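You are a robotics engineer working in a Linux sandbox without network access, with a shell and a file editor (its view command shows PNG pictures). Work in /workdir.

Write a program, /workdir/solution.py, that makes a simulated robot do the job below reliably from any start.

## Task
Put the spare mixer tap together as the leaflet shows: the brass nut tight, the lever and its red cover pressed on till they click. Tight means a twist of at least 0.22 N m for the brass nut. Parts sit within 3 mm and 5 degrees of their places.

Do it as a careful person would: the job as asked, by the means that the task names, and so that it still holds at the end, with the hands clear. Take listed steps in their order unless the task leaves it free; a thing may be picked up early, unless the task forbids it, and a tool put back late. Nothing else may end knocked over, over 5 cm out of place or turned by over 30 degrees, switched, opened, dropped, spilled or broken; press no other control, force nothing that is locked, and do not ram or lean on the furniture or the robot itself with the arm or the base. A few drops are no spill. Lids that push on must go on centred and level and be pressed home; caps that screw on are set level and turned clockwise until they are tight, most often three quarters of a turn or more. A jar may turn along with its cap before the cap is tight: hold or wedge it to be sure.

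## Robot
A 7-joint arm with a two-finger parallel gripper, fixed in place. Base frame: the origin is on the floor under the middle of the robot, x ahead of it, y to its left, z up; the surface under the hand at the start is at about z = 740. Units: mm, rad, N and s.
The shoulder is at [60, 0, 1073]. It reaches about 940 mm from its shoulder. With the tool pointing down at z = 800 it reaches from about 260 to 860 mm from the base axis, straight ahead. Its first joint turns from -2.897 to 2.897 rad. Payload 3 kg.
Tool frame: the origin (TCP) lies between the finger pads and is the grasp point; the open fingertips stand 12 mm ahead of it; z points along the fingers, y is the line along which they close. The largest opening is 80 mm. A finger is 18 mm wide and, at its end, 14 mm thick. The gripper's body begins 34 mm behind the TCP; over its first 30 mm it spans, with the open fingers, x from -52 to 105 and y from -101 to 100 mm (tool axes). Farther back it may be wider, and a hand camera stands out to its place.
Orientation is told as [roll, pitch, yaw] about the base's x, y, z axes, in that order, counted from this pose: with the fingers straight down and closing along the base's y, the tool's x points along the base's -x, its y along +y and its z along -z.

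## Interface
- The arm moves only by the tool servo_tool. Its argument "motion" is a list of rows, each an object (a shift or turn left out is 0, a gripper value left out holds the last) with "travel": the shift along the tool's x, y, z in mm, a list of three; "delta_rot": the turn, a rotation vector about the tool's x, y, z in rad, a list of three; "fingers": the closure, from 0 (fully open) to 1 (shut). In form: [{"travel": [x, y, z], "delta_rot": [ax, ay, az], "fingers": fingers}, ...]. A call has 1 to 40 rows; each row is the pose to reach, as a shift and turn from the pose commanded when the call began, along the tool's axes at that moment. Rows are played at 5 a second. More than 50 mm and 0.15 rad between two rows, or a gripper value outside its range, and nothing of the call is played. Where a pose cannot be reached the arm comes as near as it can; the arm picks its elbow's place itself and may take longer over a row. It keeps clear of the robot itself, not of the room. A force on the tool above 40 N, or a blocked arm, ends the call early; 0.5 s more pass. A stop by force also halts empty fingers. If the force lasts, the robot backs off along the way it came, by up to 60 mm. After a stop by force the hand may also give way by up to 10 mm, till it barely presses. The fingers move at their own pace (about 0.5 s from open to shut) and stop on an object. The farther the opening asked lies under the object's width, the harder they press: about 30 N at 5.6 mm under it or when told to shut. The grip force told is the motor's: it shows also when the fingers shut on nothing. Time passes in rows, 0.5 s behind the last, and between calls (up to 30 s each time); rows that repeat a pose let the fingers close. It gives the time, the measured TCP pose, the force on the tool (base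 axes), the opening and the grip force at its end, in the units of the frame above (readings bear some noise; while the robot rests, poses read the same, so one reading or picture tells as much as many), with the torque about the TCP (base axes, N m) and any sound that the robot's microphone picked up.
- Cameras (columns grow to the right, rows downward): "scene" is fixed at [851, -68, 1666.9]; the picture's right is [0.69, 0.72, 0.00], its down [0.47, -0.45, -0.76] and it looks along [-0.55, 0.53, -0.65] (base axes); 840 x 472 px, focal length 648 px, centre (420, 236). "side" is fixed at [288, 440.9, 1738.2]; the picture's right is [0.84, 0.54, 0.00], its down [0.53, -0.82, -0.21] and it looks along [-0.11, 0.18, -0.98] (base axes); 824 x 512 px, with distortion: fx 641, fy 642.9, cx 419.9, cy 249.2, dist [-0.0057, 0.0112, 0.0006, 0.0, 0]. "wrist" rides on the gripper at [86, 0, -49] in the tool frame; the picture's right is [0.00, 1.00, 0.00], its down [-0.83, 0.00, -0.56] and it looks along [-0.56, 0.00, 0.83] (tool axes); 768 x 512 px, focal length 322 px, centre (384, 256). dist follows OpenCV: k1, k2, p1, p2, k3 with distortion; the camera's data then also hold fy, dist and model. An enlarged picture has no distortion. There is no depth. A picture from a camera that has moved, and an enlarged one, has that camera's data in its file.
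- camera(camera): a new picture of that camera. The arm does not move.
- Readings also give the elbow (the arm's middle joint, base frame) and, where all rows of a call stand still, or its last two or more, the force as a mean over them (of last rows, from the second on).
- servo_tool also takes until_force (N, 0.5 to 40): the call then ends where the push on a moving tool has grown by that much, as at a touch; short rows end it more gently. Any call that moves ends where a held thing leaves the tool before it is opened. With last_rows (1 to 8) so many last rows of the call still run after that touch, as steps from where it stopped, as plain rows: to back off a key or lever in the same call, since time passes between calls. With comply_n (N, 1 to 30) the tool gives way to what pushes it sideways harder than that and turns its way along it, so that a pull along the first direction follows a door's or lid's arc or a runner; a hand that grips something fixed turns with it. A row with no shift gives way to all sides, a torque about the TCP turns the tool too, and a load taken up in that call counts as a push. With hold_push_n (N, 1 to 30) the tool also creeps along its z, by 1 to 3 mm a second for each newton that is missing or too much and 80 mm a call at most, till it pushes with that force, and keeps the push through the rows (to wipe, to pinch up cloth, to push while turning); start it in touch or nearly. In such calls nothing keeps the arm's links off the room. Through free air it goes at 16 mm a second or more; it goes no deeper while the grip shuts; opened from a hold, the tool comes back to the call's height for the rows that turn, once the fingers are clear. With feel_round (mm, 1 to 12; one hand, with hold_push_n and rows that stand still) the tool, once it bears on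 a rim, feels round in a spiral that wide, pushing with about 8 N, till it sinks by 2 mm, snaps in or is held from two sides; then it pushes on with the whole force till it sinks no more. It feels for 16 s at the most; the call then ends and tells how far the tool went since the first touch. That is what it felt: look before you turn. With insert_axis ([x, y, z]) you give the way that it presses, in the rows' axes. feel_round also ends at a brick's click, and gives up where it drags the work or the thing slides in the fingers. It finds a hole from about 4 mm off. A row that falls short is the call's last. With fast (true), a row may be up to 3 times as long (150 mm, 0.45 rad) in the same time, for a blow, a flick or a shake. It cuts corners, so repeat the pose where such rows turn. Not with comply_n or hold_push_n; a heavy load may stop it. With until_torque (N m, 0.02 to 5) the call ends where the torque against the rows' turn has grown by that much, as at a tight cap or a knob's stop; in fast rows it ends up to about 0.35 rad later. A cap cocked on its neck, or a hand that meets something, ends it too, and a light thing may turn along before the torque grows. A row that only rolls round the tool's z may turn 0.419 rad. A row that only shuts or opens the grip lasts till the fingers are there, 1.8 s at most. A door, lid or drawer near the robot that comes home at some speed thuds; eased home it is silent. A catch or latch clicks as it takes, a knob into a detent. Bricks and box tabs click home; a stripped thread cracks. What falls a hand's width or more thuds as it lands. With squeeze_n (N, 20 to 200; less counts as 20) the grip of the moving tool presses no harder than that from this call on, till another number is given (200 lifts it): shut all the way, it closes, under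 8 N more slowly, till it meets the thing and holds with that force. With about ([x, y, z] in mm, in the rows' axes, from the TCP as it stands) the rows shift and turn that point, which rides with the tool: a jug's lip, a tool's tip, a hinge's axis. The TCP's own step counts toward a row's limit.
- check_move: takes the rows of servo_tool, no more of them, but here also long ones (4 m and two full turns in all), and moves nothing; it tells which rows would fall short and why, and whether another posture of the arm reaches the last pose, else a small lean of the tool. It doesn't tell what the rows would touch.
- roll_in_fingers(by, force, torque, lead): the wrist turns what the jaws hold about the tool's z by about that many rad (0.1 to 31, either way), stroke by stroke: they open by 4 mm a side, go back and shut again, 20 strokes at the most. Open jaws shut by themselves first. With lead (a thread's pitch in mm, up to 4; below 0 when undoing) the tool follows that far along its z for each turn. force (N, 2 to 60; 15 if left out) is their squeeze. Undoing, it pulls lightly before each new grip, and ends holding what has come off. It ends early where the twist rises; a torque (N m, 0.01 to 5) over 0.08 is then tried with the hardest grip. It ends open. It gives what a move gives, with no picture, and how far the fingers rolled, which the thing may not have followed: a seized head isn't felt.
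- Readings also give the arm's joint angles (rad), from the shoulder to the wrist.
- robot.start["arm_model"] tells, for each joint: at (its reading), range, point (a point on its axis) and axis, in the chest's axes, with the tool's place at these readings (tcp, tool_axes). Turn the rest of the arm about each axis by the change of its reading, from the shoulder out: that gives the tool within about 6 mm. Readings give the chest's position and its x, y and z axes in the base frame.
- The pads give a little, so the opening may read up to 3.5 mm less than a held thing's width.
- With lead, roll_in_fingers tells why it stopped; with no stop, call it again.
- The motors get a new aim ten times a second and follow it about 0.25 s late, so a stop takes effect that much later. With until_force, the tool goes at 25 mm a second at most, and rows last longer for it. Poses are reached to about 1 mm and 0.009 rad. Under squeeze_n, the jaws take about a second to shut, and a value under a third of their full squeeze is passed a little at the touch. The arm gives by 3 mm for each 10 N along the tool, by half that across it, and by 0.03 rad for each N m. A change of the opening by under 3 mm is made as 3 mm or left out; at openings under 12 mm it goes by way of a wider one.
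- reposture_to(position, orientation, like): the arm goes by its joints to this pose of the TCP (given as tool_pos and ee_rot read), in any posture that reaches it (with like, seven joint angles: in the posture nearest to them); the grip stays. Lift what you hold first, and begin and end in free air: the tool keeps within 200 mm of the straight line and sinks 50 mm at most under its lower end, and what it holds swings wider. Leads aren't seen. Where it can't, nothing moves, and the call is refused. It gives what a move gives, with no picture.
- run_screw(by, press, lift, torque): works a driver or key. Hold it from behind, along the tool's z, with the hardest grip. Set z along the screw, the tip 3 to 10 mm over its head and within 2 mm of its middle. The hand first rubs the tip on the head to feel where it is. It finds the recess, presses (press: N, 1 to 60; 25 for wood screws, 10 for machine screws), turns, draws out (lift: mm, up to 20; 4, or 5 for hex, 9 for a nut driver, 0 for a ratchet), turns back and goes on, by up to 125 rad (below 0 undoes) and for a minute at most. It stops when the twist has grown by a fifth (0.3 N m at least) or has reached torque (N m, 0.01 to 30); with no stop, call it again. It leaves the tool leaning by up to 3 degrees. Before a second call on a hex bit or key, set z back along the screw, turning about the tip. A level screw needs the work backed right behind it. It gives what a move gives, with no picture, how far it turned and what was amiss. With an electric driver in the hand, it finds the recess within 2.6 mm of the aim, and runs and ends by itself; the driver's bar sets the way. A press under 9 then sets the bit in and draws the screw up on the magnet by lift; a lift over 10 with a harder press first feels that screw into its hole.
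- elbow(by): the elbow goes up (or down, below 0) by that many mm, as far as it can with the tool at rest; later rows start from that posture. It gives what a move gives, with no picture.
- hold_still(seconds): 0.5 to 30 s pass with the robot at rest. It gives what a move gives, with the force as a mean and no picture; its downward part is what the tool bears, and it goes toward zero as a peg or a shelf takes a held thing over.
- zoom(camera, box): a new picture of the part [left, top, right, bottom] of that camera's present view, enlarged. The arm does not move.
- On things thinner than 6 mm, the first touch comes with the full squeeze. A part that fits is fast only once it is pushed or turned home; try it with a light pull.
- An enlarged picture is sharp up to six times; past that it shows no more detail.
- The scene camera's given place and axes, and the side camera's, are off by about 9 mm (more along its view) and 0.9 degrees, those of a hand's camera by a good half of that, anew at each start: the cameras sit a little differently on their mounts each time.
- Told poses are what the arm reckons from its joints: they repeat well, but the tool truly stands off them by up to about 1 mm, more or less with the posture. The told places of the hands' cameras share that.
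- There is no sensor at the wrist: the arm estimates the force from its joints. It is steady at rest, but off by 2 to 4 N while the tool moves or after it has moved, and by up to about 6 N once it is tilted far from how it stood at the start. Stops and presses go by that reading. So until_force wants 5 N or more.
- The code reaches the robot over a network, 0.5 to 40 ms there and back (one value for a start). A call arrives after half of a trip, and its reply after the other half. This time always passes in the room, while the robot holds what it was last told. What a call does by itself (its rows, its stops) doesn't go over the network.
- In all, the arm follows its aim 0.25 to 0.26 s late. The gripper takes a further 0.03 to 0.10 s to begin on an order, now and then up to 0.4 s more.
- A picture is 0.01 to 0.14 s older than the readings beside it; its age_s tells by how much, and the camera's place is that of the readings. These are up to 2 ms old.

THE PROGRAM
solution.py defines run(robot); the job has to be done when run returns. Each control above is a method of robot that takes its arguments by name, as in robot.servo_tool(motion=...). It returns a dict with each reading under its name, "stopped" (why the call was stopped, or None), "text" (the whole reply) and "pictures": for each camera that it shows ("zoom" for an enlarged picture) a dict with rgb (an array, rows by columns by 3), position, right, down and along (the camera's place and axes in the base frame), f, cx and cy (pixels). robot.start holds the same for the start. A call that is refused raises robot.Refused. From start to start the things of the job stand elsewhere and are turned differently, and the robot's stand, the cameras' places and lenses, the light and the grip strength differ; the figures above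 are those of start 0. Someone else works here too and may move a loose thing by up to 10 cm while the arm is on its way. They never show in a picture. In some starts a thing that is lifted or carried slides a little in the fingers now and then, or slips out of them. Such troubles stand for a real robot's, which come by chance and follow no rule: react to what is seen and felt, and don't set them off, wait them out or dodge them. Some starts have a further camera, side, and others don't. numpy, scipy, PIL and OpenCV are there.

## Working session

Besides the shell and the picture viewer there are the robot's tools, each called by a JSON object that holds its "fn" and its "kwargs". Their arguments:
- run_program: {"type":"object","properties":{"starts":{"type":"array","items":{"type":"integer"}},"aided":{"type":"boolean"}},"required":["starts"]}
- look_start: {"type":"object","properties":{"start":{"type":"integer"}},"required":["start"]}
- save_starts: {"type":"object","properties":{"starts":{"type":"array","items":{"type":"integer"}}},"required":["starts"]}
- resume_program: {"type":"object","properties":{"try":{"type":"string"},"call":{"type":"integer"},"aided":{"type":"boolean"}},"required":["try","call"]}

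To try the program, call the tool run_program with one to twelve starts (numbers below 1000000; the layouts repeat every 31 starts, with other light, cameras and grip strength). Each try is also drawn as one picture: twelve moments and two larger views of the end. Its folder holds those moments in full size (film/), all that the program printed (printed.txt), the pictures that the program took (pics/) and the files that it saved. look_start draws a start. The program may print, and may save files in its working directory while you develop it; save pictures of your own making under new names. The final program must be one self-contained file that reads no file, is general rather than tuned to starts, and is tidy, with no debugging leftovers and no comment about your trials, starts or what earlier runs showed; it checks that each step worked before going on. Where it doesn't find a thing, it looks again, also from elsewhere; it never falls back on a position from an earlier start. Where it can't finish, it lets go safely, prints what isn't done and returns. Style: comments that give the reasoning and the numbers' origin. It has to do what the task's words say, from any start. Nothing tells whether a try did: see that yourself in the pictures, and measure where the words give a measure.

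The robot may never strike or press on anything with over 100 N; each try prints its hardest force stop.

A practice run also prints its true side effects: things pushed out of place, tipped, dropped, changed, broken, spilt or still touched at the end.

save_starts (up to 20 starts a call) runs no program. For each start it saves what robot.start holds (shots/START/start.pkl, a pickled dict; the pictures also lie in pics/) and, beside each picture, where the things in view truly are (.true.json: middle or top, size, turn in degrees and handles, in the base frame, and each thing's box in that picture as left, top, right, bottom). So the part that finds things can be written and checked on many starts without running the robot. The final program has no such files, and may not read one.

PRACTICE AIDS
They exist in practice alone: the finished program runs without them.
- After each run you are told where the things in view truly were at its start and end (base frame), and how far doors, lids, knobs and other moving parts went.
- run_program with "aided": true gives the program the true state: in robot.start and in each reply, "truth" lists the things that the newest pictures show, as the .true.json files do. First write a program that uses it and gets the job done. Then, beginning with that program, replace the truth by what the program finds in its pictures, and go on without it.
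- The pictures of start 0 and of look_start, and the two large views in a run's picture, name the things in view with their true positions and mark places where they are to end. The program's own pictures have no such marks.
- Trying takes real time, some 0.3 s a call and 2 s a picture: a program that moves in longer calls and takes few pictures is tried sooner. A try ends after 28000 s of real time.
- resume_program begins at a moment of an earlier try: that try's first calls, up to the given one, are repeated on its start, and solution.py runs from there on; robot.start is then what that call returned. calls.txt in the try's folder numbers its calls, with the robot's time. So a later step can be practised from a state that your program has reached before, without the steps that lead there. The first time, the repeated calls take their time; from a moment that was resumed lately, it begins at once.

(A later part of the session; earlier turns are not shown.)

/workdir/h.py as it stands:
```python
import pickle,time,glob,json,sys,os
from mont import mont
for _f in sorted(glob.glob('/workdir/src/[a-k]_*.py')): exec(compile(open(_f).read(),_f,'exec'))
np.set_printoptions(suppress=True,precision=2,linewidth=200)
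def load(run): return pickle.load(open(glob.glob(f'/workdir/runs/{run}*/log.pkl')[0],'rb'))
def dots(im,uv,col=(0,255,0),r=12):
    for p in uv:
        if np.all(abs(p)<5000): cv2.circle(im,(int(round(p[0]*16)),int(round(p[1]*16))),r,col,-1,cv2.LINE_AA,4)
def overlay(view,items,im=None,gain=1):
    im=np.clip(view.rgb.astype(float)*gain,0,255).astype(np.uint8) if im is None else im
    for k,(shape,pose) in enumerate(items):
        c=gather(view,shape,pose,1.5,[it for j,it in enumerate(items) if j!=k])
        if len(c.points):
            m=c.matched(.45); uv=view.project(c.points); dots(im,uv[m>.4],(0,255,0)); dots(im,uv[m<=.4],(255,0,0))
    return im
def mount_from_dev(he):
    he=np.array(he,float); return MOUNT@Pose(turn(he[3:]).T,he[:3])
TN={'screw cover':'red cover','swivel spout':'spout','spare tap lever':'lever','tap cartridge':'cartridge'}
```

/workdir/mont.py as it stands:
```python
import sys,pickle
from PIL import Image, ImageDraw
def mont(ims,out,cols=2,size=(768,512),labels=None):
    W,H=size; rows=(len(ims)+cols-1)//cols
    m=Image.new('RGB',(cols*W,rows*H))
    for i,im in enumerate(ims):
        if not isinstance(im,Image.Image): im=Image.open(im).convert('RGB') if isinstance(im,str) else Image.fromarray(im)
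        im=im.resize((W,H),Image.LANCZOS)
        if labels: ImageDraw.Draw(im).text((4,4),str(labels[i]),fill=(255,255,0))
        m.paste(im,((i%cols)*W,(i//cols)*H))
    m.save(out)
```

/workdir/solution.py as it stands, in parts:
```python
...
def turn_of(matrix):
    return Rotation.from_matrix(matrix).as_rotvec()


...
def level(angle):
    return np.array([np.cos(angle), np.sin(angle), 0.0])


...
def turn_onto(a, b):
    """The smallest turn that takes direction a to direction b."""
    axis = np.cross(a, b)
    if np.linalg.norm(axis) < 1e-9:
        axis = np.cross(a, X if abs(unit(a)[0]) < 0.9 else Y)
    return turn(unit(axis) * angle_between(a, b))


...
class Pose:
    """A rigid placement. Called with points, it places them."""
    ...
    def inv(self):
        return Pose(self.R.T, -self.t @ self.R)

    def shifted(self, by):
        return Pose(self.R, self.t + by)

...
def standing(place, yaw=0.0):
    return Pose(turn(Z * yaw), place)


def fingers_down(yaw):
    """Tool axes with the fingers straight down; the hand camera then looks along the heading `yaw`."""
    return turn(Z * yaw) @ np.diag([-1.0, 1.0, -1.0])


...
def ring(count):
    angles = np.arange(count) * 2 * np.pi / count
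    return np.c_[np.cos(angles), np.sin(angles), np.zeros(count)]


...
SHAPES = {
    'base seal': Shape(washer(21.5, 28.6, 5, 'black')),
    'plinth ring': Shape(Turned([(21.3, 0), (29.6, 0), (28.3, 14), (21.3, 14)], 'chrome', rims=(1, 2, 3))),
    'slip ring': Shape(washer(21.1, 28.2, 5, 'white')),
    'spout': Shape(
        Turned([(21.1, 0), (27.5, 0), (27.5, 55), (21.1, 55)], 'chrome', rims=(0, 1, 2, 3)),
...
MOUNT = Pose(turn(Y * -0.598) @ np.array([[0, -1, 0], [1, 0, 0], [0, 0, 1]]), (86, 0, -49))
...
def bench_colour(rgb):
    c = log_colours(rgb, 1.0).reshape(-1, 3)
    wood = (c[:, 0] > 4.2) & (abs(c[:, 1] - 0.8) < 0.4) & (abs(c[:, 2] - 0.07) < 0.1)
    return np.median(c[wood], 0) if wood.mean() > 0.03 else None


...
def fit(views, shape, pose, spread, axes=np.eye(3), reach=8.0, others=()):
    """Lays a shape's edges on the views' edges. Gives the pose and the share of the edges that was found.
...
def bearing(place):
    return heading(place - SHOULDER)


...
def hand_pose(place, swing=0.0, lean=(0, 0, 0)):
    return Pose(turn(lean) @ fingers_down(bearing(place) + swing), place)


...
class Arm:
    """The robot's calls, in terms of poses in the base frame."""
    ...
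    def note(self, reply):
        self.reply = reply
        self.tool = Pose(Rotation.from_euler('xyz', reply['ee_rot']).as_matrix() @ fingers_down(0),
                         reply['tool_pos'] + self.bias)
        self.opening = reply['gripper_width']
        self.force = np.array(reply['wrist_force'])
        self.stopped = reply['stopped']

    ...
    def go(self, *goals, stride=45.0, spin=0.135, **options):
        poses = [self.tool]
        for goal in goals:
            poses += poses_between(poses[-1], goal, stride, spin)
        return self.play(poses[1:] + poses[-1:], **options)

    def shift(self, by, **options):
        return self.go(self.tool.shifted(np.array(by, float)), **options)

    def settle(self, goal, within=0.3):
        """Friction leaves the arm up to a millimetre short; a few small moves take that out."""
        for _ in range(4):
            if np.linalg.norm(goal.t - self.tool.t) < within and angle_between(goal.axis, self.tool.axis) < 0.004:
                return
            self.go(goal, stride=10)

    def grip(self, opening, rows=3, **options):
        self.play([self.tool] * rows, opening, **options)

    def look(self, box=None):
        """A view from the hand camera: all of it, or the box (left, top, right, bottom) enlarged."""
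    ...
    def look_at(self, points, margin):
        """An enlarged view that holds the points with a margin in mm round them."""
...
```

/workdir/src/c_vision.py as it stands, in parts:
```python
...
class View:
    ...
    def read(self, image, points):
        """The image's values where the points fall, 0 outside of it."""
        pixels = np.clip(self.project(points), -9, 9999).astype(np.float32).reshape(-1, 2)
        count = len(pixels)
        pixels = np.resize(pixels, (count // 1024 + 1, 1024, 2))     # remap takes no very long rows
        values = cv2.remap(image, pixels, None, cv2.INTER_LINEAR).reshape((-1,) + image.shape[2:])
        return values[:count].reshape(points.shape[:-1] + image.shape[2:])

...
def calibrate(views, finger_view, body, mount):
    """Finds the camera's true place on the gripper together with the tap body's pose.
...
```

```bash
cd /workdir; cat > exp/spy.py <<'E'


import pickle, time, glob, copy
np.set_printoptions(suppress=True, precision=2, linewidth=200)
def _pack(r):
    r = dict(r); r['pictures'] = {k: dict(p, rgb=cv2.imencode('.png', p['rgb'], [cv2.IMWRITE_PNG_COMPRESSION, 1])[1]) for k, p in r.get('pictures', {}).items()}; return r
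def _unpack(r):
    r = dict(r); r['pictures'] = {k: dict(p, rgb=cv2.imdecode(p['rgb'], 1)) for k, p in r['pictures'].items()}; return r
class ReplayOver(BaseException): pass
class Spy:
    """Logs calls; can replay the first `upto` calls of an earlier log."""
    def __init__(s, robot, replay=None, upto=0):
        s.r = robot; s.n = 0; s.quiet = False; s.upto = upto; s.Refused = robot.Refused if robot else KeyError
        s.old = pickle.load(open(glob.glob(f'/workdir/runs/{replay}*/log.pkl')[0], 'rb')) if replay else None
        s.start = _unpack(s.old[0][2]) if replay else robot.start
        s.log = [('start', {}, _pack(s.start))]; s.last = s.start
    def __getattr__(s, name):
        def call(**k):
            s.n += 1
            if s.n <= s.upto and s.n < len(s.old):
                if s.old[s.n][0] != name: print('REPLAY MISMATCH', s.n, name, s.old[s.n][0]); raise ReplayOver()
                s.log.append(s.old[s.n]); r = _unpack(s.old[s.n][2])
            else:
                if s.r is None: raise ReplayOver()
                try: r = getattr(s.r, name)(**k)
                except s.Refused as e:
                    s.n -= 1; print('REFUSED', name, e); raise
                s.log.append((name, k, _pack(r)))
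            s.last = r
            if s.quiet: return r
            if name in ('camera', 'zoom'): print(f'  [{s.n}] pic')
            elif name != 'check_move':
                known = ('clock','tool_pos','ee_rot','wrist_','gripper_','joint','elbow','chest')
                extra = ' | '.join(l for l in r['text'].split('\n') if not l.startswith(known)).replace("the force on the tool changed by as much as was asked; the commanded pose now lies on the row's line, as far along as the tool got", 'FORCE')
                o = ','.join(f'{a}={b}' for a, b in k.items() if a != 'motion')
                print(f"  [{s.n}] t{r['clock']} {len(k['motion']) if 'motion' in k else name} {o} {r['tool_pos']} {r['ee_rot']} F{r['wrist_force']} T{r['wrist_torque']} w{r['gripper_width']}/{r['gripper_force']} {extra}".replace(', ', ' '))
            else: print(f'  [{s.n}]', name, r['text'])
            return r
        return call
    def save(s): pickle.dump(s.log, open('log.pkl', 'wb'))
TN = {'screw cover': 'red cover', 'swivel spout': 'spout', 'spare tap lever': 'lever', 'tap cartridge': 'cartridge'}
E
cat > exp/e5.py <<'E'

REPLAY = (None, 0)
def run(robot):
    spy = Spy(robot, *REPLAY); t0 = time.time()
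    try: body(spy)
    finally:
        spy.save(); print('real', time.time() - t0); print(' \n' * 450)

def body(spy):
    arm = Arm(spy); arm.bench = bench_colour(spy.start['pictures']['wrist']['rgb'])
    post = np.array([618.6, -129.9, 740]); views = []
    for sw in (1.6, 0, -1.6):
        arm.go(hand_pose(post + Z * 175, sw))
        views.append(arm.look_at(post + np.vstack([ring(12) * 60, ring(12) * 22 + Z * 115]), 8))
    arm.mount, tap, q = calibrate(views, arm.look([150, 330, 618, 510]), standing(post, -1.571), MOUNT)
    print('tap', tap.t, tap.yaw, q); post = tap.t
    def truth():
        print('TRUTH', [(t['name'][:9], t['centre'], t['tilt'], t['yaw']) for t in spy.last.get('truth', []) if np.hypot(*(np.array(t['centre']) - post)[:2]) < 90])
    def pick(name, place, yaw, height, opening=0, squeeze=40, part_yaw=0):
        shape = SHAPES[name]; R = fingers_down(yaw); place = np.array(place, float); print('=====', name)
        arm.go(Pose(arm.tool.R, [*arm.tool.t[:2], 950]), Pose(R, [*place[:2], 950]), Pose(R, place + Z * (height + 60)), opening=80)
        pose = standing(place, part_yaw)
        v = arm.look_at(pose(shape.points), 12); pose, q = fit([v], shape, pose, [4, 4, .5, 0, 0, .05 * (name in ('spout', 'lever'))]); print('fit', pose.t, pose.yaw, q)
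        goal = Pose(R, pose.t + Z * height)
        arm.go(goal.shifted(Z * 15)); arm.go(goal, stride=5, until_force=8); arm.settle(goal, .5)
        arm.grip(opening, rows=6, squeeze_n=squeeze); held = arm.tool.inv() @ pose
        arm.shift(Z * 30, stride=10); arm.go(Pose(R, [*arm.tool.t[:2], 950]))
        return held
    def over(name, held, yaw, top):
        shape = SHAPES[name]
        goal = Pose(fingers_down(yaw), post + Z * (top + 12 + held.t[2])); arm.go(Pose(goal.R, [*goal.t[:2], 950]), goal)
        v = arm.look_at((arm.tool @ held)(shape.points[np.linalg.norm(shape.points[:, :2], axis=1) < 70]), 10)
        pose, q = fit([v], shape, arm.tool @ held, [2, .3, .7, .01, .05, .02 * (name in ('spout', 'lever'))], axes=arm.tool.R, reach=5)
        new = arm.tool.inv() @ pose; print('held', held.t, '->', new.t, turn_of(new.R @ held.R.T) * 57.3, q)
        want = Pose(turn_onto(pose.axis, Z) @ pose.R, post + Z * (top + 4)) @ new.inv()
        arm.go(want, stride=5); arm.settle(want); return want
    def show():
        arm.go(Pose(arm.tool.R, post + Z * 200), opening=80); arm.look_at(post + np.vstack([ring(12) * 35, ring(12) * 30 + Z * 150]), 8); truth()
    def drop(name, held, depth):
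        want = over(name, held, bearing(post), 115)
        arm.go(want.shifted(-Z * 12), stride=1.5, until_force=6)
        if not arm.stopped: arm.go(want.shifted(-Z * (4 + depth)), stride=5, until_force=6)
        arm.grip(75); show()
    rail = np.radians(-12)
    drop('base seal', pick('base seal', [478, 79, 760], rail + np.pi / 2, 12.6, 55, 200), 40)
    drop('plinth ring', pick('plinth ring', [659, -356, 740], -.5, 15), 44)
    drop('slip ring', pick('slip ring', [566, 61, 760], rail + np.pi / 2, 12.6, 0, 20), 40)
    yaw = np.radians(168); hub = np.array([568, 152, 752]) + level(yaw) * 73.5
    held = pick('spout', hub, yaw + np.pi, 48, 0, 200, yaw)
    want = over('spout', held, tap.yaw + np.pi, 115)
    arm.go(want.shifted(-Z * 14), stride=1.5, until_force=8)
    if not arm.stopped: arm.go(want.shifted(-Z * 84), stride=5, until_force=8)
    arm.grip(75); show()
    drop('slip ring', pick('slip ring', [654, 42, 760], rail + np.pi / 2, 12.6, 0, 20), 20)
    held = pick('cartridge', [414, -131, 740], -.3, 48, 0, 40)
    want = over('cartridge', held, bearing(post), 115)
    arm.go(want.shifted(-Z * 14), stride=1.5, until_force=6)
    if not arm.stopped: arm.go(want.shifted(-Z * 44), stride=4, until_force=6)
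    arm.grip(75); show()
    held = pick('brass nut', [591, -271, 740], -.4, 17, 0, 40)
    want = over('brass nut', held, bearing(post) + 1.5, 155)
    arm.go(want.shifted(-Z * 60), stride=2, until_force=6)
    arm.look([234, 312, 534, 512]); truth()
E
cat src/[a-e]_*.py exp/spy.py exp/e5.py > solution.py; python -c "import solution"
```

```text
(no output)
```

{"fn": "run_program", "kwargs": {"starts": [3], "aided": true}}

```text
start 3: the program ran to its end; ended at 235 s after 148 calls; force stops 5, the hardest at 58 N; side effects: mt nut is still touched; picture: runs/007_start3/film.png
truly, at the start (base frame, mm): base seal middle [478.0, 79.0, 762.0], turned -102.0 degrees; plinth ring middle [659.0, -356.0, 747.0], turned 169.0 degrees; slip ring middle [566.0, 61.0, 762.0], turned -102.0 degrees; swivel spout middle [568.0, 152.0, 797.0], turned 168.0 degrees; slip ring middle [654.0, 42.0, 762.0], turned -102.0 degrees; tap cartridge middle [414.0, -131.0, 774.0], turned -37.0 degrees; dome cover middle [508.0, -83.0, 758.0], turned 38.0 degrees; brass nut middle [591.0, -271.0, 748.0], turned -61.0 degrees; spare tap lever middle [441.0, -343.0, 758.0], turned -101.0 degrees; screw cover middle [535.0, -207.0, 746.0], turned -78.0 degrees; rail knob middle [578.0, 305.0, 752.0], turned -90.0 degrees; rail knob middle [578.0, 245.0, 752.0], turned -90.0 degrees; cutlery pot middle [673.0, 275.0, 787.0], turned -90.0 degrees; tap parts board middle [575.0, 105.0, 766.0], turned -102.0 degrees; rack base middle [623.0, 510.0, 755.0], turned -90.0 degrees
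truly, at the end (base frame, mm): base seal middle [477.0, 79.0, 762.0], turned -102.0 degrees; plinth ring middle [618.0, -130.0, 759.0], turned -180.0 degrees; slip ring middle [619.0, -130.0, 769.0], turned 163.0 degrees; swivel spout middle [632.0, -57.0, 815.0], turned -101.0 degrees; slip ring middle [653.0, 42.0, 762.0], turned -102.0 degrees; tap cartridge middle [618.0, -130.0, 859.0], turned -34.0 degrees; dome cover middle [508.0, -83.0, 758.0], turned 38.0 degrees; brass nut middle [618.0, -130.0, 860.0], turned 35.0 degrees; spare tap lever middle [441.0, -343.0, 758.0], turned -101.0 degrees; screw cover middle [535.0, -207.0, 746.0], turned -78.0 degrees; tap parts board middle [574.0, 105.0, 766.0], turned -102.0 degrees; tap leaflet middle [908.0, -137.0, 873.0], turned -85.0 degrees; rail knob middle [578.0, 245.0, 752.0], turned -90.0 degrees; cutlery pot middle [673.0, 275.0, 787.0], turned -90.0 degrees
 stops so far: 5 the hardest at 58 N
  [139] t219.8 7  [592.9 -272.7 949.7] [0.003 0.002 -0.396] F[-0.5 0.0 -2.0] T[0.15 -0.09 -0.1] w49.1/23.8 stops so far: 5 the hardest at 58 N
  [140] t223.7 17  [618.5 -129.1 924.6] [0.002 0.002 1.264] F[0.4 0.4 -0.6] T[-0.1 0.01 0.08] w49.1/24.6 stops so far: 5 the hardest at 58 N
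  [141] pic
held [ 0.16  0.23 17.21] -> [ 0.1   0.21 16.77] [-0.02  0.15  0.  ] 0.8575711618281759
  [142] t225.1 3  [617.6 -130.5 916.2] [-0.008 -0.005 1.272] F[-0.3 -0.3 -0.7] T[0.04 -0.02 0.02] w49.1/23.5 stops so far: 5 the hardest at 58 N
  [143] t226.0 2  [618.1 -129.7 916.1] [0.0 -0.007 1.263] F[-0.3 0.0 -1.0] T[0.12 -0.03 0.05] w49.1/24.0 stops so far: 5 the hardest at 58 N
  [144] t227.0 2  [618.2 -129.7 916.1] [0.0 -0.007 1.263] F[0.1 -0.3 -1.0] T[0.15 -0.02 0.07] w49.1/23.9 stops so far: 5 the hardest at 58 N
  [145] t227.9 2  [618.1 -129.5 915.9] [-0.007 0.004 1.263] F[-0.3 -0.5 -1.5] T[0.06 -0.06 0.06] w49.1/24.0 stops so far: 5 the hardest at 58 N
  [146] t228.8 2  [618.1 -130.2 916.6] [0.0 -0.007 1.262] F[-0.5 0.5 -2.4] T[0.01 -0.27 -0.07] w49.1/24.8 stops so far: 5 the hardest at 58 N
  [147] t234.8 34 until_force=6 [618.3 -129.2 868.3] [0.0 -0.005 1.264] F[0.4 1.7 1.1] T[0.01 0.04 0.06] w49.1/24.3 stops so far: 5 the hardest at 58 N | stopped in row 27: FORCE
  [148] pic
TRUTH [('plinth ri', [618.0, -130.0, 759.0], 0, -180.0), ('slip ring', [619.0, -130.0, 769.0], 0, 163.0), ('swivel sp', [632.0, -57.0, 815.0], 1, -101.0), ('tap cartr', [618.0, -130.0, 859.0], 0, -34.0), ('brass nut', [618.0, -130.0, 860.0], 0, 35.0)]
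real 383.0561046600342
```

```bash
cd /workdir; grep -v '^ *$' runs/007_start3/printed.txt | grep -E '^[^ ]|until|squeeze|sound|stop' | cut -c1-260
```

```text
tap [ 618.69 -129.94  740.09] -1.5755123077549489 0.8048135286830753
===== base seal
fit [478.43  79.95 759.16] -2.7452543310809e-09 0.8413623068898003
  [12] t23.0 7 until_force=8 [477.2 79.5 772.8] [-0.002 0.0 1.361] F[0.0 -0.4 -0.7] T[0.05 -0.12 0.07] w80.0/0.1 
  [14] t25.9 6 squeeze_n=200 [477.6 80.4 772.3] [0.005 -0.002 1.361] F[-0.7 -0.6 0.9] T[0.14 -0.15 -0.06] w55.0/0.7 mean force: [-0.11 -0.33 0.73]
held [ 0.35 -0.04 12.74] -> [ 1.13 -0.06 12.99] [ 0.    0.56 -0.  ] 0.22251908878540058
  [21] t38.8 11 until_force=6 [619.1 -129.7 860.6] [0.012 -0.01 -0.218] F[1.6 0.6 0.6] T[0.07 0.07 0.07] w55.0/0.1 
  [22] t41.4 10 until_force=6 [618.8 -130.3 827.9] [0.0 -0.016 -0.225] F[0.3 0.1 -0.3] T[0.03 0.03 -0.01] w55.0/0.1 
TRUTH []
===== plinth ring
fit [ 660.63 -356.08  739.09] 2.6074555370938047e-09 0.8247835533113634
  [29] t51.5 7 until_force=8 [659.9 -355.8 755.2] [0.002 0.0 -0.499] F[0.9 -0.5 0.8] T[0.09 0.05 -0.03] w80.0/0.1 
  [33] t56.2 6 squeeze_n=40 [660.1 -355.8 754.3] [0.002 0.0 -0.499] F[0.1 0.0 -0.7] T[0.11 0.02 -0.01] w58.2/23.6 mean force: [-0.08 -0.04 -0.75]
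held [-0.12 -0.24 15.05] -> [-0.14  0.1  14.79] [-0.08  0.22 -0.  ] 0.7765078187482535
  [43] t70.9 12 until_force=6 [617.8 -130.0 862.3] [-0.005 0.0 -0.246] F[1.6 0.8 -0.3] T[-0.06 0.13 0.13] w57.8/22.9 
  [44] t73.6 11 until_force=6 [617.9 -129.5 826.3] [0.004 -0.007 -0.239] F[1.9 -1.9 0.2] T[0.02 -0.11 -0.02] w57.8/23.0 
TRUTH [('plinth ri', [618.0, -130.0, 759.0], 0, -180.0)]
===== slip ring
fit [565.59  60.83 760.22] -9.153499638223231e-10 0.945937078279463
  [51] t84.4 6 until_force=8 [564.9 61.1 773.2] [-0.004 0.002 1.358] F[1.9 0.9 0.8] T[-0.03 0.0 0.02] w79.8/0.0 
  [53] t87.6 6 squeeze_n=20 [564.9 61.3 772.3] [0.002 0.0 1.365] F[1.8 0.5 -0.1] T[-0.05 0.04 0.03] w55.4/19.0 mean force: [1.84 0.52 -0.02]
held [ 0.38  0.03 12.22] -> [ 0.08  0.09 12.05] [-0.11  0.16 -0.  ] 0.813880511377011
  [63] t103.5 12 until_force=6 [618.0 -129.5 859.8] [0.004 -0.003 -0.231] F[1.1 1.2 0.4] T[-0.04 -0.02 -0.07] w55.4/18.7 
  [64] t106.0 10 until_force=6 [617.8 -129.4 827.3] [0.004 -0.005 -0.231] F[1.4 -0.6 0.6] T[0.18 0.06 0.03] w55.4/18.6 
TRUTH [('plinth ri', [618.0, -130.0, 759.0], 0, -180.0), ('slip ring', [618.0, -130.0, 768.0], 0, 167.0)]
===== spout
fit [496.62 167.37 752.53] 2.9229257093901952 0.6958701151410165
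  [71] t115.7 6 until_force=8 [496.1 167.6 800.3] [0.002 0.002 -0.209] F[0.9 0.0 -0.8] T[0.05 0.03 0.01] w80.0/0.0 
  [76] t121.3 6 squeeze_n=200 [496.0 167.8 801.3] [0.002 0.0 -0.21] F[0.7 1.2 -1.6] T[-0.14 -0.01 -0.02] w54.8/24.1 mean force: [0.31 0.99 -1.3]
held [ 0.04 -0.47 48.49] -> [ 0.84 -0.16 48.13] [ 0.19  0.68 -0.02] 0.812673482568519
  [86] t137.4 13 until_force=8 [618.1 -129.4 893.3] [0.005 -0.013 1.562] F[0.6 1.6 -1.6] T[-0.35 0.08 0.08] w54.8/24.3 
  [87] t141.3 17 until_force=8 [617.9 -129.5 823.7] [0.007 -0.008 1.56] F[0.9 0.5 -2.7] T[-0.19 0.04 0.12] w54.8/23.9 
TRUTH [('plinth ri', [618.0, -130.0, 759.0], 0, -180.0), ('slip ring', [618.0, -130.0, 769.0], 0, 167.0), ('swivel sp', [618.0, -56.0, 814.0], 2, -90.0)]
===== slip ring
fit [653.46  42.54 760.34] -2.5129975434824867e-10 0.9317195744515225
  [93] t148.7 2  [655.8 42.1 831.5] [0.009 0.004 1.359] F[1.2 0.7 4.1] T[0.02 0.37 -0.15] w80.0/0.1 stops so far: 1 the hardest at 40 N | stopped in row 2: the force on the tool passed its limit at 40 N (the readings are from after the stop); the commanded pos
  [94] t149.8 15 until_force=8 [655.4 42.0 831.7] [0.009 0.002 1.359] F[1.4 -0.2 1.5] T[0.01 0.16 0.02] w79.8/0.4 stops so far: 1 the hardest at 40 N | stopped in row 3: FORCE
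  [95] t151.1 9  [656.9 42.2 830.6] [0.033 0.005 1.361] F[0.6 0.9 4.3] T[-0.09 0.29 -0.04] w80.0/0.2 stops so far: 2 the hardest at 52 N | stopped in row 4: the force on the tool passed its limit at 52 N (the readings are from after the stop); the commanded po
  [96] t152.3 9  [658.0 43.0 829.6] [0.054 0.01 1.365] F[-0.4 1.5 3.9] T[0.07 0.1 -0.02] w80.0/0.1 stops so far: 3 the hardest at 58 N | stopped in row 4: the force on the tool passed its limit at 58 N (the readings are from after the stop); the commanded pose
  [97] t153.6 9  [659.4 43.7 829.4] [0.054 0.012 1.363] F[-0.1 1.7 7.5] T[-0.07 0.26 -0.01] w80.0/0.3 stops so far: 4 the hardest at 58 N | stopped in row 4: the force on the tool passed its limit at 54 N (the readings are from after the stop); the commanded p
  [98] t154.8 9  [660.9 43.8 828.6] [0.061 0.015 1.367] F[0.1 0.3 10.0] T[0.07 0.31 -0.04] w80.0/0.2 stops so far: 5 the hardest at 58 N | stopped in row 4: the force on the tool passed its limit at 49 N (the readings are from after the stop); the commanded po
  [99] t158.7 6 squeeze_n=20 [661.7 46.9 833.2] [0.044 0.012 1.367] F[0.4 4.6 15.0] T[0.06 -0.02 -0.06] w0.0/14.0 mean force: [-1.9 3.18 14.93] | stops so far: 5 the hardest at 58 N
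  [100] t160.7 7  [660.7 44.0 858.0] [0.049 0.012 1.367] F[0.1 0.0 -1.3] T[0.05 -0.09 -0.13] w0.0/13.4 stops so far: 5 the hardest at 58 N
  [101] t162.4 6  [660.3 43.9 950.3] [0.0 -0.002 1.358] F[0.5 -0.8 -0.5] T[0.24 0.03 0.09] w0.0/13.6 stops so far: 5 the hardest at 58 N
  [102] t166.1 16  [619.1 -129.9 940.8] [0.0 0.003 -0.227] F[0.3 1.2 -0.5] T[0.06 0.0 0.03] w0.0/13.6 stops so far: 5 the hardest at 58 N
held [ 5.32  4.68 72.98] -> [10.73  4.68 73.28] [0.02 0.03 0.  ] 0.24715362619005057
  [104] t168.3 7  [627.3 -140.9 932.2] [0.035 0.005 -0.227] F[0.1 1.3 0.1] T[-0.01 0.01 0.03] w0.0/13.2 stops so far: 5 the hardest at 58 N
  [105] t169.2 2  [628.2 -139.6 932.3] [0.054 0.016 -0.225] F[0.4 0.7 -0.1] T[-0.07 0.1 -0.07] w0.0/13.4 stops so far: 5 the hardest at 58 N
  [106] t170.1 2  [626.9 -140.0 932.2] [0.042 0.009 -0.227] F[0.7 0.6 -0.6] T[0.01 -0.01 -0.01] w0.0/13.6 stops so far: 5 the hardest at 58 N
  [107] t171.1 2  [628.0 -140.5 932.2] [0.042 0.009 -0.227] F[1.2 1.0 -0.2] T[-0.09 -0.01 -0.03] w0.0/13.7 stops so far: 5 the hardest at 58 N
  [108] t172.0 2  [627.3 -140.0 932.4] [0.045 0.018 -0.225] F[1.0 0.7 -0.3] T[-0.05 0.01 -0.01] w0.0/13.4 stops so far: 5 the hardest at 58 N
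  [109] t175.0 12 until_force=6 [627.6 -139.4 920.4] [0.043 0.01 -0.235] F[1.5 -0.5 0.7] T[0.12 0.08 0.15] w0.0/13.7 stops so far: 5 the hardest at 58 N
  [110] t176.7 6 until_force=6 [627.4 -140.4 908.6] [0.044 0.01 -0.227] F[0.9 0.9 0.5] T[0.11 0.07 0.04] w0.0/13.3 stops so far: 5 the hardest at 58 N
  [111] t178.2 3  [627.4 -140.4 908.6] [0.044 0.01 -0.227] F[0.8 1.1 0.5] T[0.11 0.05 0.04] w75.0/0.1 mean force: [0.81 0.93 0.52] | stops so far: 5 the hardest at 58 N
  [112] t179.2 2  [618.3 -129.6 939.8] [0.044 0.009 -0.227] F[0.8 0.5 -0.7] T[0.11 0.08 0.01] w80.0/0.0 stops so far: 5 the hardest at 58 N
TRUTH [('plinth ri', [618.0, -130.0, 759.0], 0, -180.0), ('slip ring', [619.0, -130.0, 769.0], 0, 163.0), ('swivel sp', [632.0, -57.0, 815.0], 1, -101.0)]
===== cartridge
  [114] t182.7 14  [413.5 -131.4 847.8] [0.004 0.0 -0.302] F[-0.3 1.0 0.6] T[-0.07 0.01 -0.09] w80.0/0.1 stops so far: 5 the hardest at 58 N
fit [ 414.21 -131.19  740.35] -2.160571492376344e-08 0.8217698560422873
  [116] t183.9 2  [413.8 -131.2 803.9] [0.0 0.0 -0.3] F[1.1 0.5 -0.8] T[0.07 -0.01 -0.02] w80.0/0.0 stops so far: 5 the hardest at 58 N
  [117] t185.9 7 until_force=8 [413.5 -130.7 788.9] [0.0 -0.002 -0.3] F[1.1 0.0 -0.2] T[0.07 0.21 -0.01] w80.0/0.1 stops so far: 5 the hardest at 58 N
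  [118] t188.0 6 squeeze_n=40 [413.4 -130.7 788.8] [0.0 0.0 -0.3] F[1.0 0.1 -0.1] T[0.06 0.19 0.0] w22.1/23.9 mean force: [0.96 0.12 -0.14] | stops so far: 5 the hardest at 58 N
  [119] t190.0 7  [413.1 -130.7 818.8] [0.0 0.0 -0.3] F[1.1 0.0 -1.3] T[-0.04 0.12 -0.11] w21.8/23.7 stops so far: 5 the hardest at 58 N
  [120] t192.0 6  [413.4 -130.3 950.3] [-0.002 0.0 -0.295] F[1.1 -0.6 -1.5] T[0.15 0.03 0.0] w21.8/23.9 stops so far: 5 the hardest at 58 N
  [121] t194.4 9  [617.9 -130.3 915.5] [0.0 -0.003 -0.23] F[0.7 0.1 -0.5] T[-0.13 0.05 0.08] w21.8/23.9 stops so far: 5 the hardest at 58 N
held [-0.27 -0.26 48.07] -> [ 0.03 -0.05 48.69] [ 0.18  1.27 -0.  ] 0.8746667942647158
  [123] t195.7 3  [617.1 -129.2 908.5] [0.003 -0.023 -0.231] F[0.7 0.3 -0.2] T[0.12 0.07 -0.08] w21.8/23.4 stops so far: 5 the hardest at 58 N
  [124] t196.6 2  [617.5 -130.6 908.3] [0.003 -0.023 -0.231] F[0.4 0.5 -1.2] T[0.08 0.13 -0.03] w21.8/24.0 stops so far: 5 the hardest at 58 N
  [125] t197.6 2  [616.9 -129.8 907.4] [0.003 -0.023 -0.231] F[1.4 0.3 -1.1] T[0.08 0.21 0.11] w21.8/24.3 stops so far: 5 the hardest at 58 N
  [126] t198.5 2  [616.9 -129.8 907.4] [0.003 -0.023 -0.231] F[1.4 0.4 -1.2] T[0.08 0.19 0.1] w21.8/23.9 stops so far: 5 the hardest at 58 N
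  [127] t199.4 2  [616.8 -129.5 908.5] [0.003 -0.023 -0.231] F[1.3 0.9 -1.0] T[0.02 0.17 -0.01] w21.8/23.9 stops so far: 5 the hardest at 58 N
  [128] t202.6 13 until_force=6 [617.5 -129.8 893.6] [0.006 -0.014 -0.23] F[1.2 0.2 0.5] T[0.26 0.08 0.05] w21.8/24.2 stops so far: 5 the hardest at 58 N
  [129] t204.8 11 until_force=6 [617.5 -130.5 873.8] [0.002 -0.023 -0.23] F[1.5 -0.9 1.4] T[0.12 0.11 -0.03] w21.8/24.0 stops so far: 5 the hardest at 58 N | stopped in row 9: FORCE
  [130] t206.4 3  [616.7 -130.0 873.7] [0.002 -0.021 -0.23] F[1.8 -1.2 0.1] T[0.22 0.14 0.0] w75.2/0.1 mean force: [1.83 -1.28 0.21] | stops so far: 5 the hardest at 58 N
  [131] t207.5 3  [618.4 -129.8 940.2] [0.002 -0.023 -0.23] F[0.5 0.5 -0.4] T[0.07 -0.1 0.08] w80.0/0.0 stops so far: 5 the hardest at 58 N
TRUTH [('plinth ri', [618.0, -130.0, 759.0], 0, -180.0), ('slip ring', [619.0, -130.0, 769.0], 0, 163.0), ('swivel sp', [632.0, -57.0, 815.0], 1, -101.0), ('tap cartr', [618.0, -130.0, 859.0], 0, -34.0)]
===== brass nut
  [133] t210.7 13  [591.0 -271.2 817.3] [0.002 -0.003 -0.398] F[0.5 -0.3 0.6] T[0.08 -0.04 0.06] w80.0/0.0 stops so far: 5 the hardest at 58 N
fit [ 593.13 -271.7   739.12] 1.3331345881540063e-08 0.893574057785504
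  [135] t212.1 3  [591.7 -271.2 771.2] [0.002 -0.003 -0.398] F[1.8 0.4 0.0] T[0.04 0.09 0.0] w80.0/0.0 stops so far: 5 the hardest at 58 N
  [136] t213.8 6 until_force=8 [592.2 -271.7 756.6] [-0.003 -0.002 -0.405] F[1.3 -1.3 -0.3] T[0.08 0.1 -0.01] w80.0/0.0 stops so far: 5 the hardest at 58 N
  [137] t215.9 6 squeeze_n=40 [592.2 -271.7 756.6] [-0.003 -0.002 -0.405] F[1.3 -1.0 -0.1] T[0.06 0.1 -0.01] w49.1/24.4 mean force: [1.2 -1.12 -0.07] | stops so far: 5 the hardest at 58 N
  [138] t217.9 7  [592.7 -271.8 786.7] [-0.003 -0.002 -0.405] F[0.1 0.4 -1.8] T[-0.08 0.05 -0.1] w49.1/24.0 stops so far: 5 the hardest at 58 N
  [139] t219.8 7  [592.9 -272.7 949.7] [0.003 0.002 -0.396] F[-0.5 0.0 -2.0] T[0.15 -0.09 -0.1] w49.1/23.8 stops so far: 5 the hardest at 58 N
  [140] t223.7 17  [618.5 -129.1 924.6] [0.002 0.002 1.264] F[0.4 0.4 -0.6] T[-0.1 0.01 0.08] w49.1/24.6 stops so far: 5 the hardest at 58 N
held [ 0.16  0.23 17.21] -> [ 0.1   0.21 16.77] [-0.02  0.15  0.  ] 0.8575711618281759
  [142] t225.1 3  [617.6 -130.5 916.2] [-0.008 -0.005 1.272] F[-0.3 -0.3 -0.7] T[0.04 -0.02 0.02] w49.1/23.5 stops so far: 5 the hardest at 58 N
  [143] t226.0 2  [618.1 -129.7 916.1] [0.0 -0.007 1.263] F[-0.3 0.0 -1.0] T[0.12 -0.03 0.05] w49.1/24.0 stops so far: 5 the hardest at 58 N
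  [144] t227.0 2  [618.2 -129.7 916.1] [0.0 -0.007 1.263] F[0.1 -0.3 -1.0] T[0.15 -0.02 0.07] w49.1/23.9 stops so far: 5 the hardest at 58 N
  [145] t227.9 2  [618.1 -129.5 915.9] [-0.007 0.004 1.263] F[-0.3 -0.5 -1.5] T[0.06 -0.06 0.06] w49.1/24.0 stops so far: 5 the hardest at 58 N
  [146] t228.8 2  [618.1 -130.2 916.6] [0.0 -0.007 1.262] F[-0.5 0.5 -2.4] T[0.01 -0.27 -0.07] w49.1/24.8 stops so far: 5 the hardest at 58 N
  [147] t234.8 34 until_force=6 [618.3 -129.2 868.3] [0.0 -0.005 1.264] F[0.4 1.7 1.1] T[0.01 0.04 0.06] w49.1/24.3 stops so far: 5 the hardest at 58 N | stopped in row 27: FORCE
TRUTH [('plinth ri', [618.0, -130.0, 759.0], 0, -180.0), ('slip ring', [619.0, -130.0, 769.0], 0, 163.0), ('swivel sp', [632.0, -57.0, 815.0], 1, -101.0), ('tap cartr', [618.0, -130.0, 859.0], 0, -34.0), ('brass nut', [618.0, -130.0, 860.0], 0, 35.0)]
real 383.0561046600342
```

```bash
cd /workdir; cat >> h.py <<'E'
exec(open('/workdir/exp/spy.py').read())
def calls(run): return pickle.load(open(glob.glob(f'/workdir/runs/{run}*/log.pkl')[0],'rb'))
def pics(C): 
    out={}; w=80
    for n,(name,k,r) in enumerate(C):
        w=r.get('gripper_width',w)
        if name in('zoom','camera'): out[n]=dict(list(_unpack(r)['pictures'].values())[0],w=w,truth=r.get('truth'))
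    return out
E
python - <<'E'
exec(open('/workdir/h.py').read())
P=pics(calls('007')); print(list(P)); L=load('005'); K=list(P)
ks=K[4:]
mont([L[9]['rgb']]+[P[k]['rgb'] for k in ks][:19],'pics/a.png',4,(480,320),labels=['005']+ks)
E
```

```text
[2, 4, 6, 7, 10, 18, 25, 27, 37, 47, 49, 57, 67, 69, 80, 90, 92, 103, 113, 115, 122, 132, 134, 141, 148]
```

View /workdir/pics/a.png

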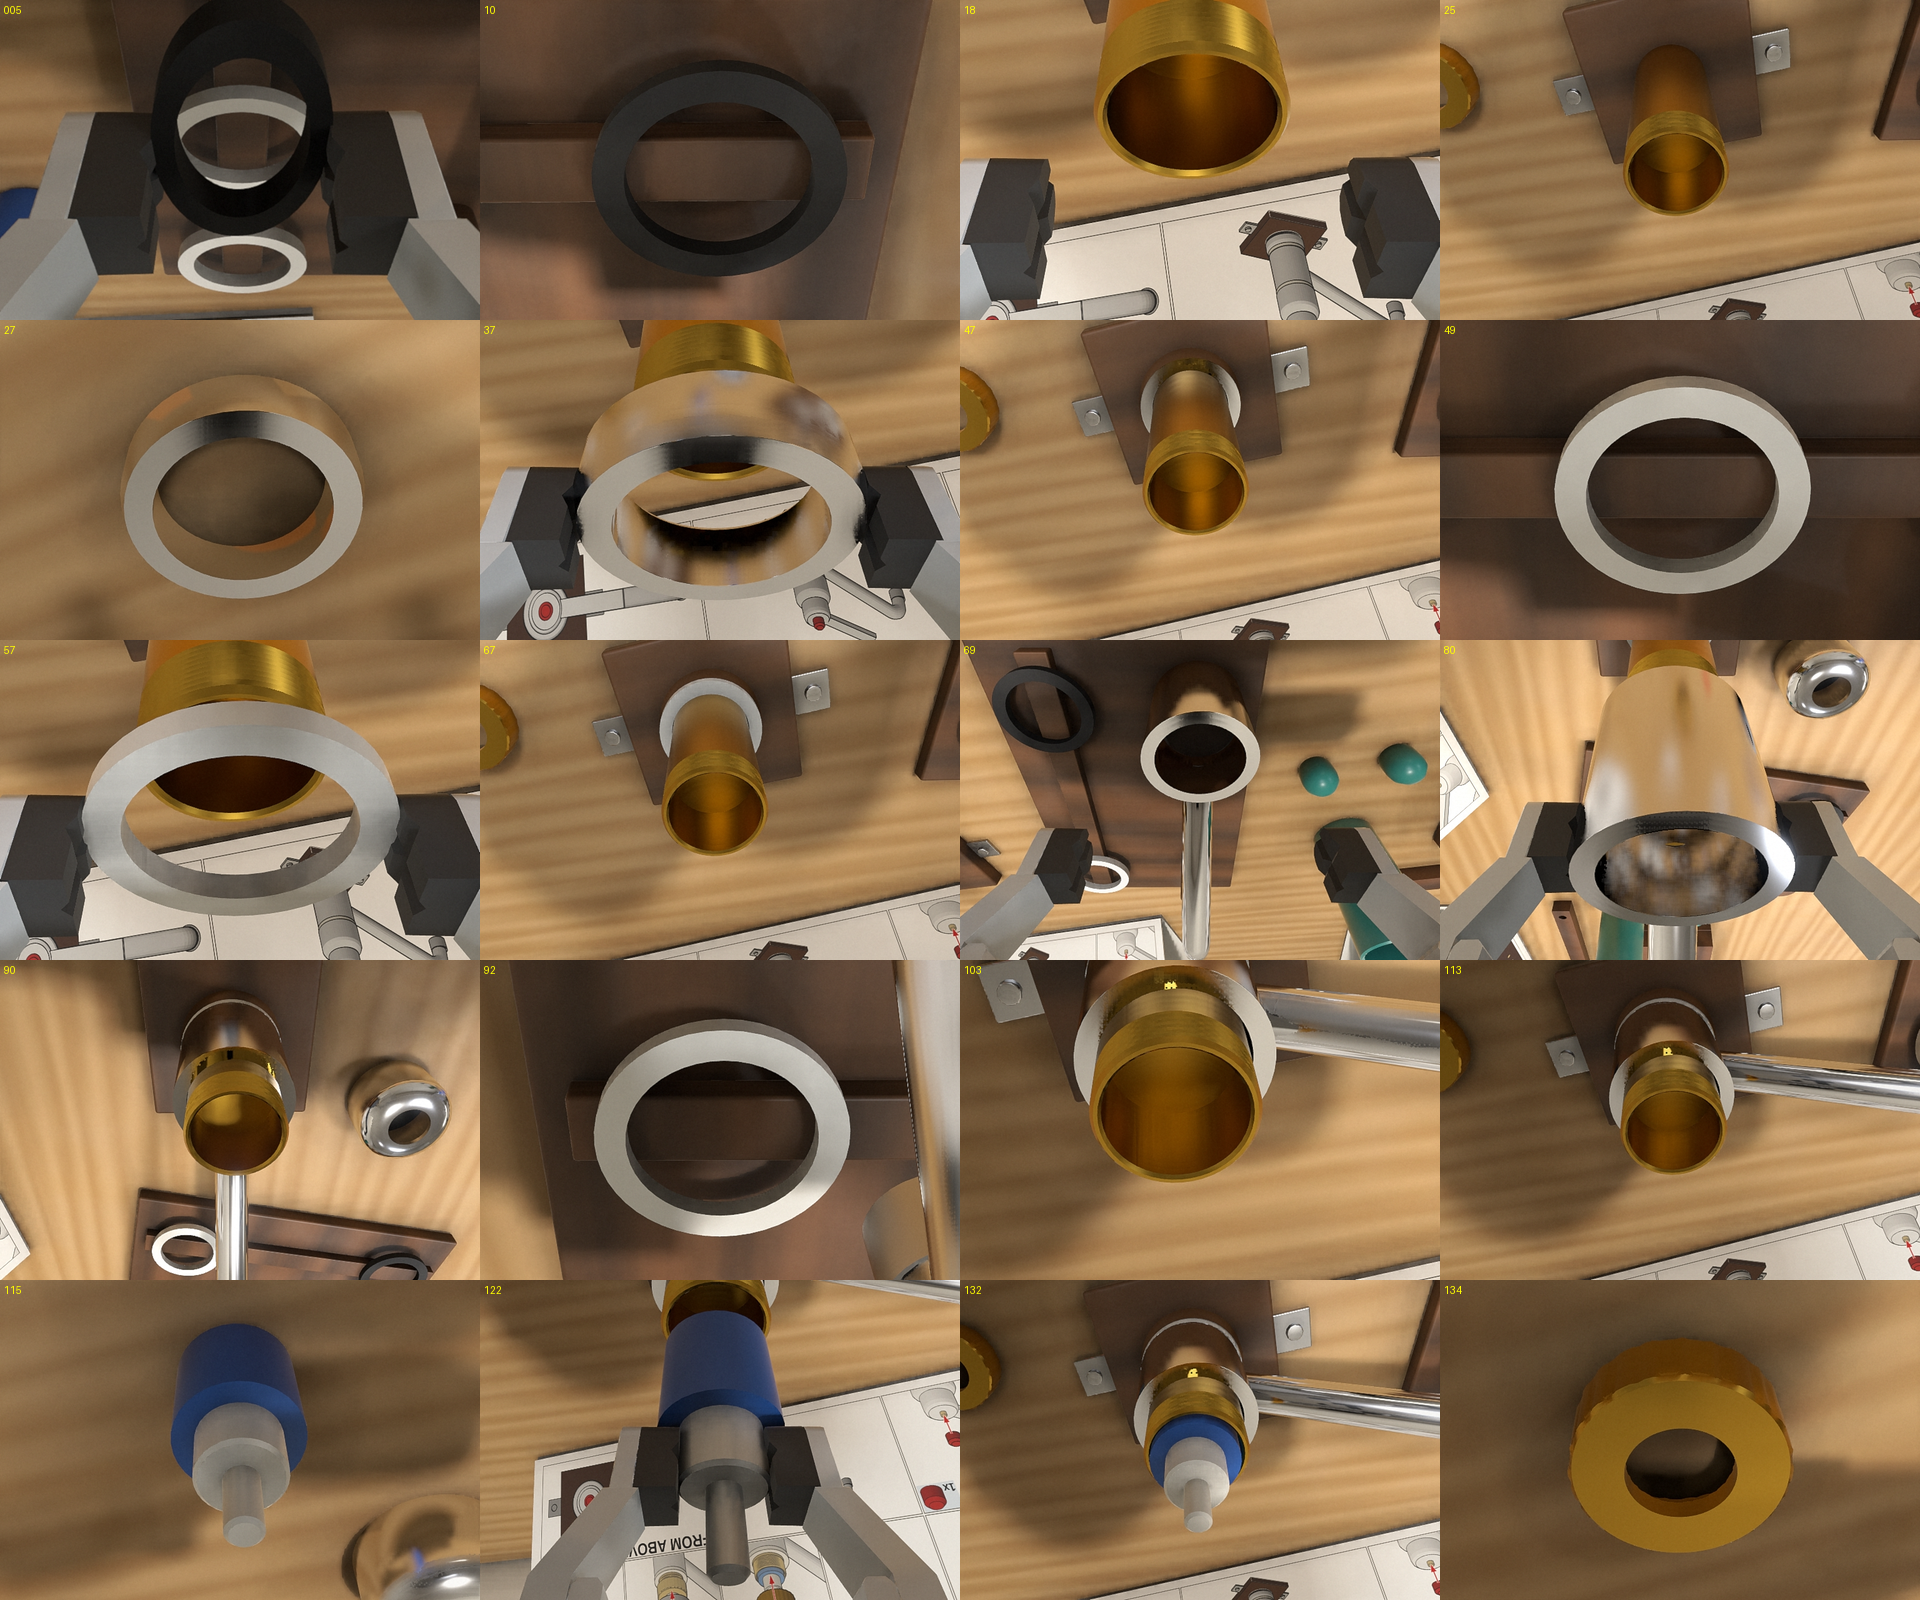

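```bash
cd /workdir; sed -i "s/extra = ' | '.join(l for l in r\['text'\].split('\\\\n') if not l.startswith(known))/extra = ' | '.join(l for l in r['text'].split('\\\\n') if not l.startswith(known + ('stops so far', 'mean force')))/" exp/spy.py; grep -c "stops so far" exp/spy.py
sed "s/REPLAY = (None, 0)/REPLAY = ('007', 148)/" exp/e5.py > exp/e6.py; cat >> exp/e6.py <<'E'
    print('@@@@')
    for k in range(3):
        r = spy.roll_in_fingers(by=14, force=20, torque=0.3, lead=1.5); arm.note(r); print({a: b for a, b in r.items() if a not in ('text', 'truth', 'pictures', 'elbow', 'chest axes', 'chest position')})
        arm.look([234, 312, 534, 512]); print([t for t in spy.last['truth'] if 'nut' in t['name']])
        if 'twist' in r['text'] or 'tight' in r['text']: break
    arm.grip(70); arm.shift(Z * 70); show()
    held = pick('dome cover', [508, -83, 740], -.3, 26, 0, 200)
    want = over('dome cover', held, bearing(post), 155)
    arm.go(want.shifted(-Z * 70), stride=3, until_force=6); arm.grip(75); show()
    yaw = np.radians(-101); hub = np.array([441, -343, 740]) + level(yaw) * 38
    held = pick('lever', hub, yaw + np.pi, 20, 0, 200, yaw)
    want = over('lever', held, tap.yaw + np.pi, 155)
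    arm.go(want.shifted(-Z * 40), stride=1.5, until_force=6); arm.look([234, 312, 534, 512]); truth()
    for f in (10, 15, 20, 28):
        arm.go(arm.tool.shifted(-Z * 14), stride=1, until_force=f)
        if 'click' in arm.reply['text']: break
    arm.grip(70); show()
    held = pick('red cover', [535, -207, 740], -.3, 14, 0, 200)
    want = over('red cover', held, bearing(post), 175)
    arm.go(want.shifted(-Z * 25), stride=1, until_force=5); arm.look([234, 312, 534, 512]); truth()
    for f in (10, 15, 20, 28):
        arm.go(arm.tool.shifted(-Z * 14), stride=1, until_force=f)
        if 'click' in arm.reply['text']: break
    arm.grip(50); arm.go(Pose(arm.tool.R, post + Z * 230), opening=80); arm.look_at(post + np.vstack([ring(12) * 35, ring(12) * 30 + Z * 180]), 8); truth()
    R = fingers_down(rail); at = np.array([477.8, 79.6, 760])
    arm.go(Pose(R, [*at[:2], 970]), Pose(R, at + Z * 30))
    for w in (55, 54, 53, 52, 50):
        arm.go(Pose(R, at + Z * 8), stride=8, until_force=8); arm.grip(w, rows=5); arm.shift(Z * 10, stride=5); arm.look([234, 290, 534, 490])
        print('SEAL', w, [t for t in spy.last['truth'] if 'seal' in t['name']]); arm.shift(-Z * 10, stride=5); arm.grip(70)
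    arm.shift(Z * 100)
E
cat src/[a-e]_*.py exp/spy.py exp/e6.py > solution.py; python -c "import solution"
```

```text
1
```

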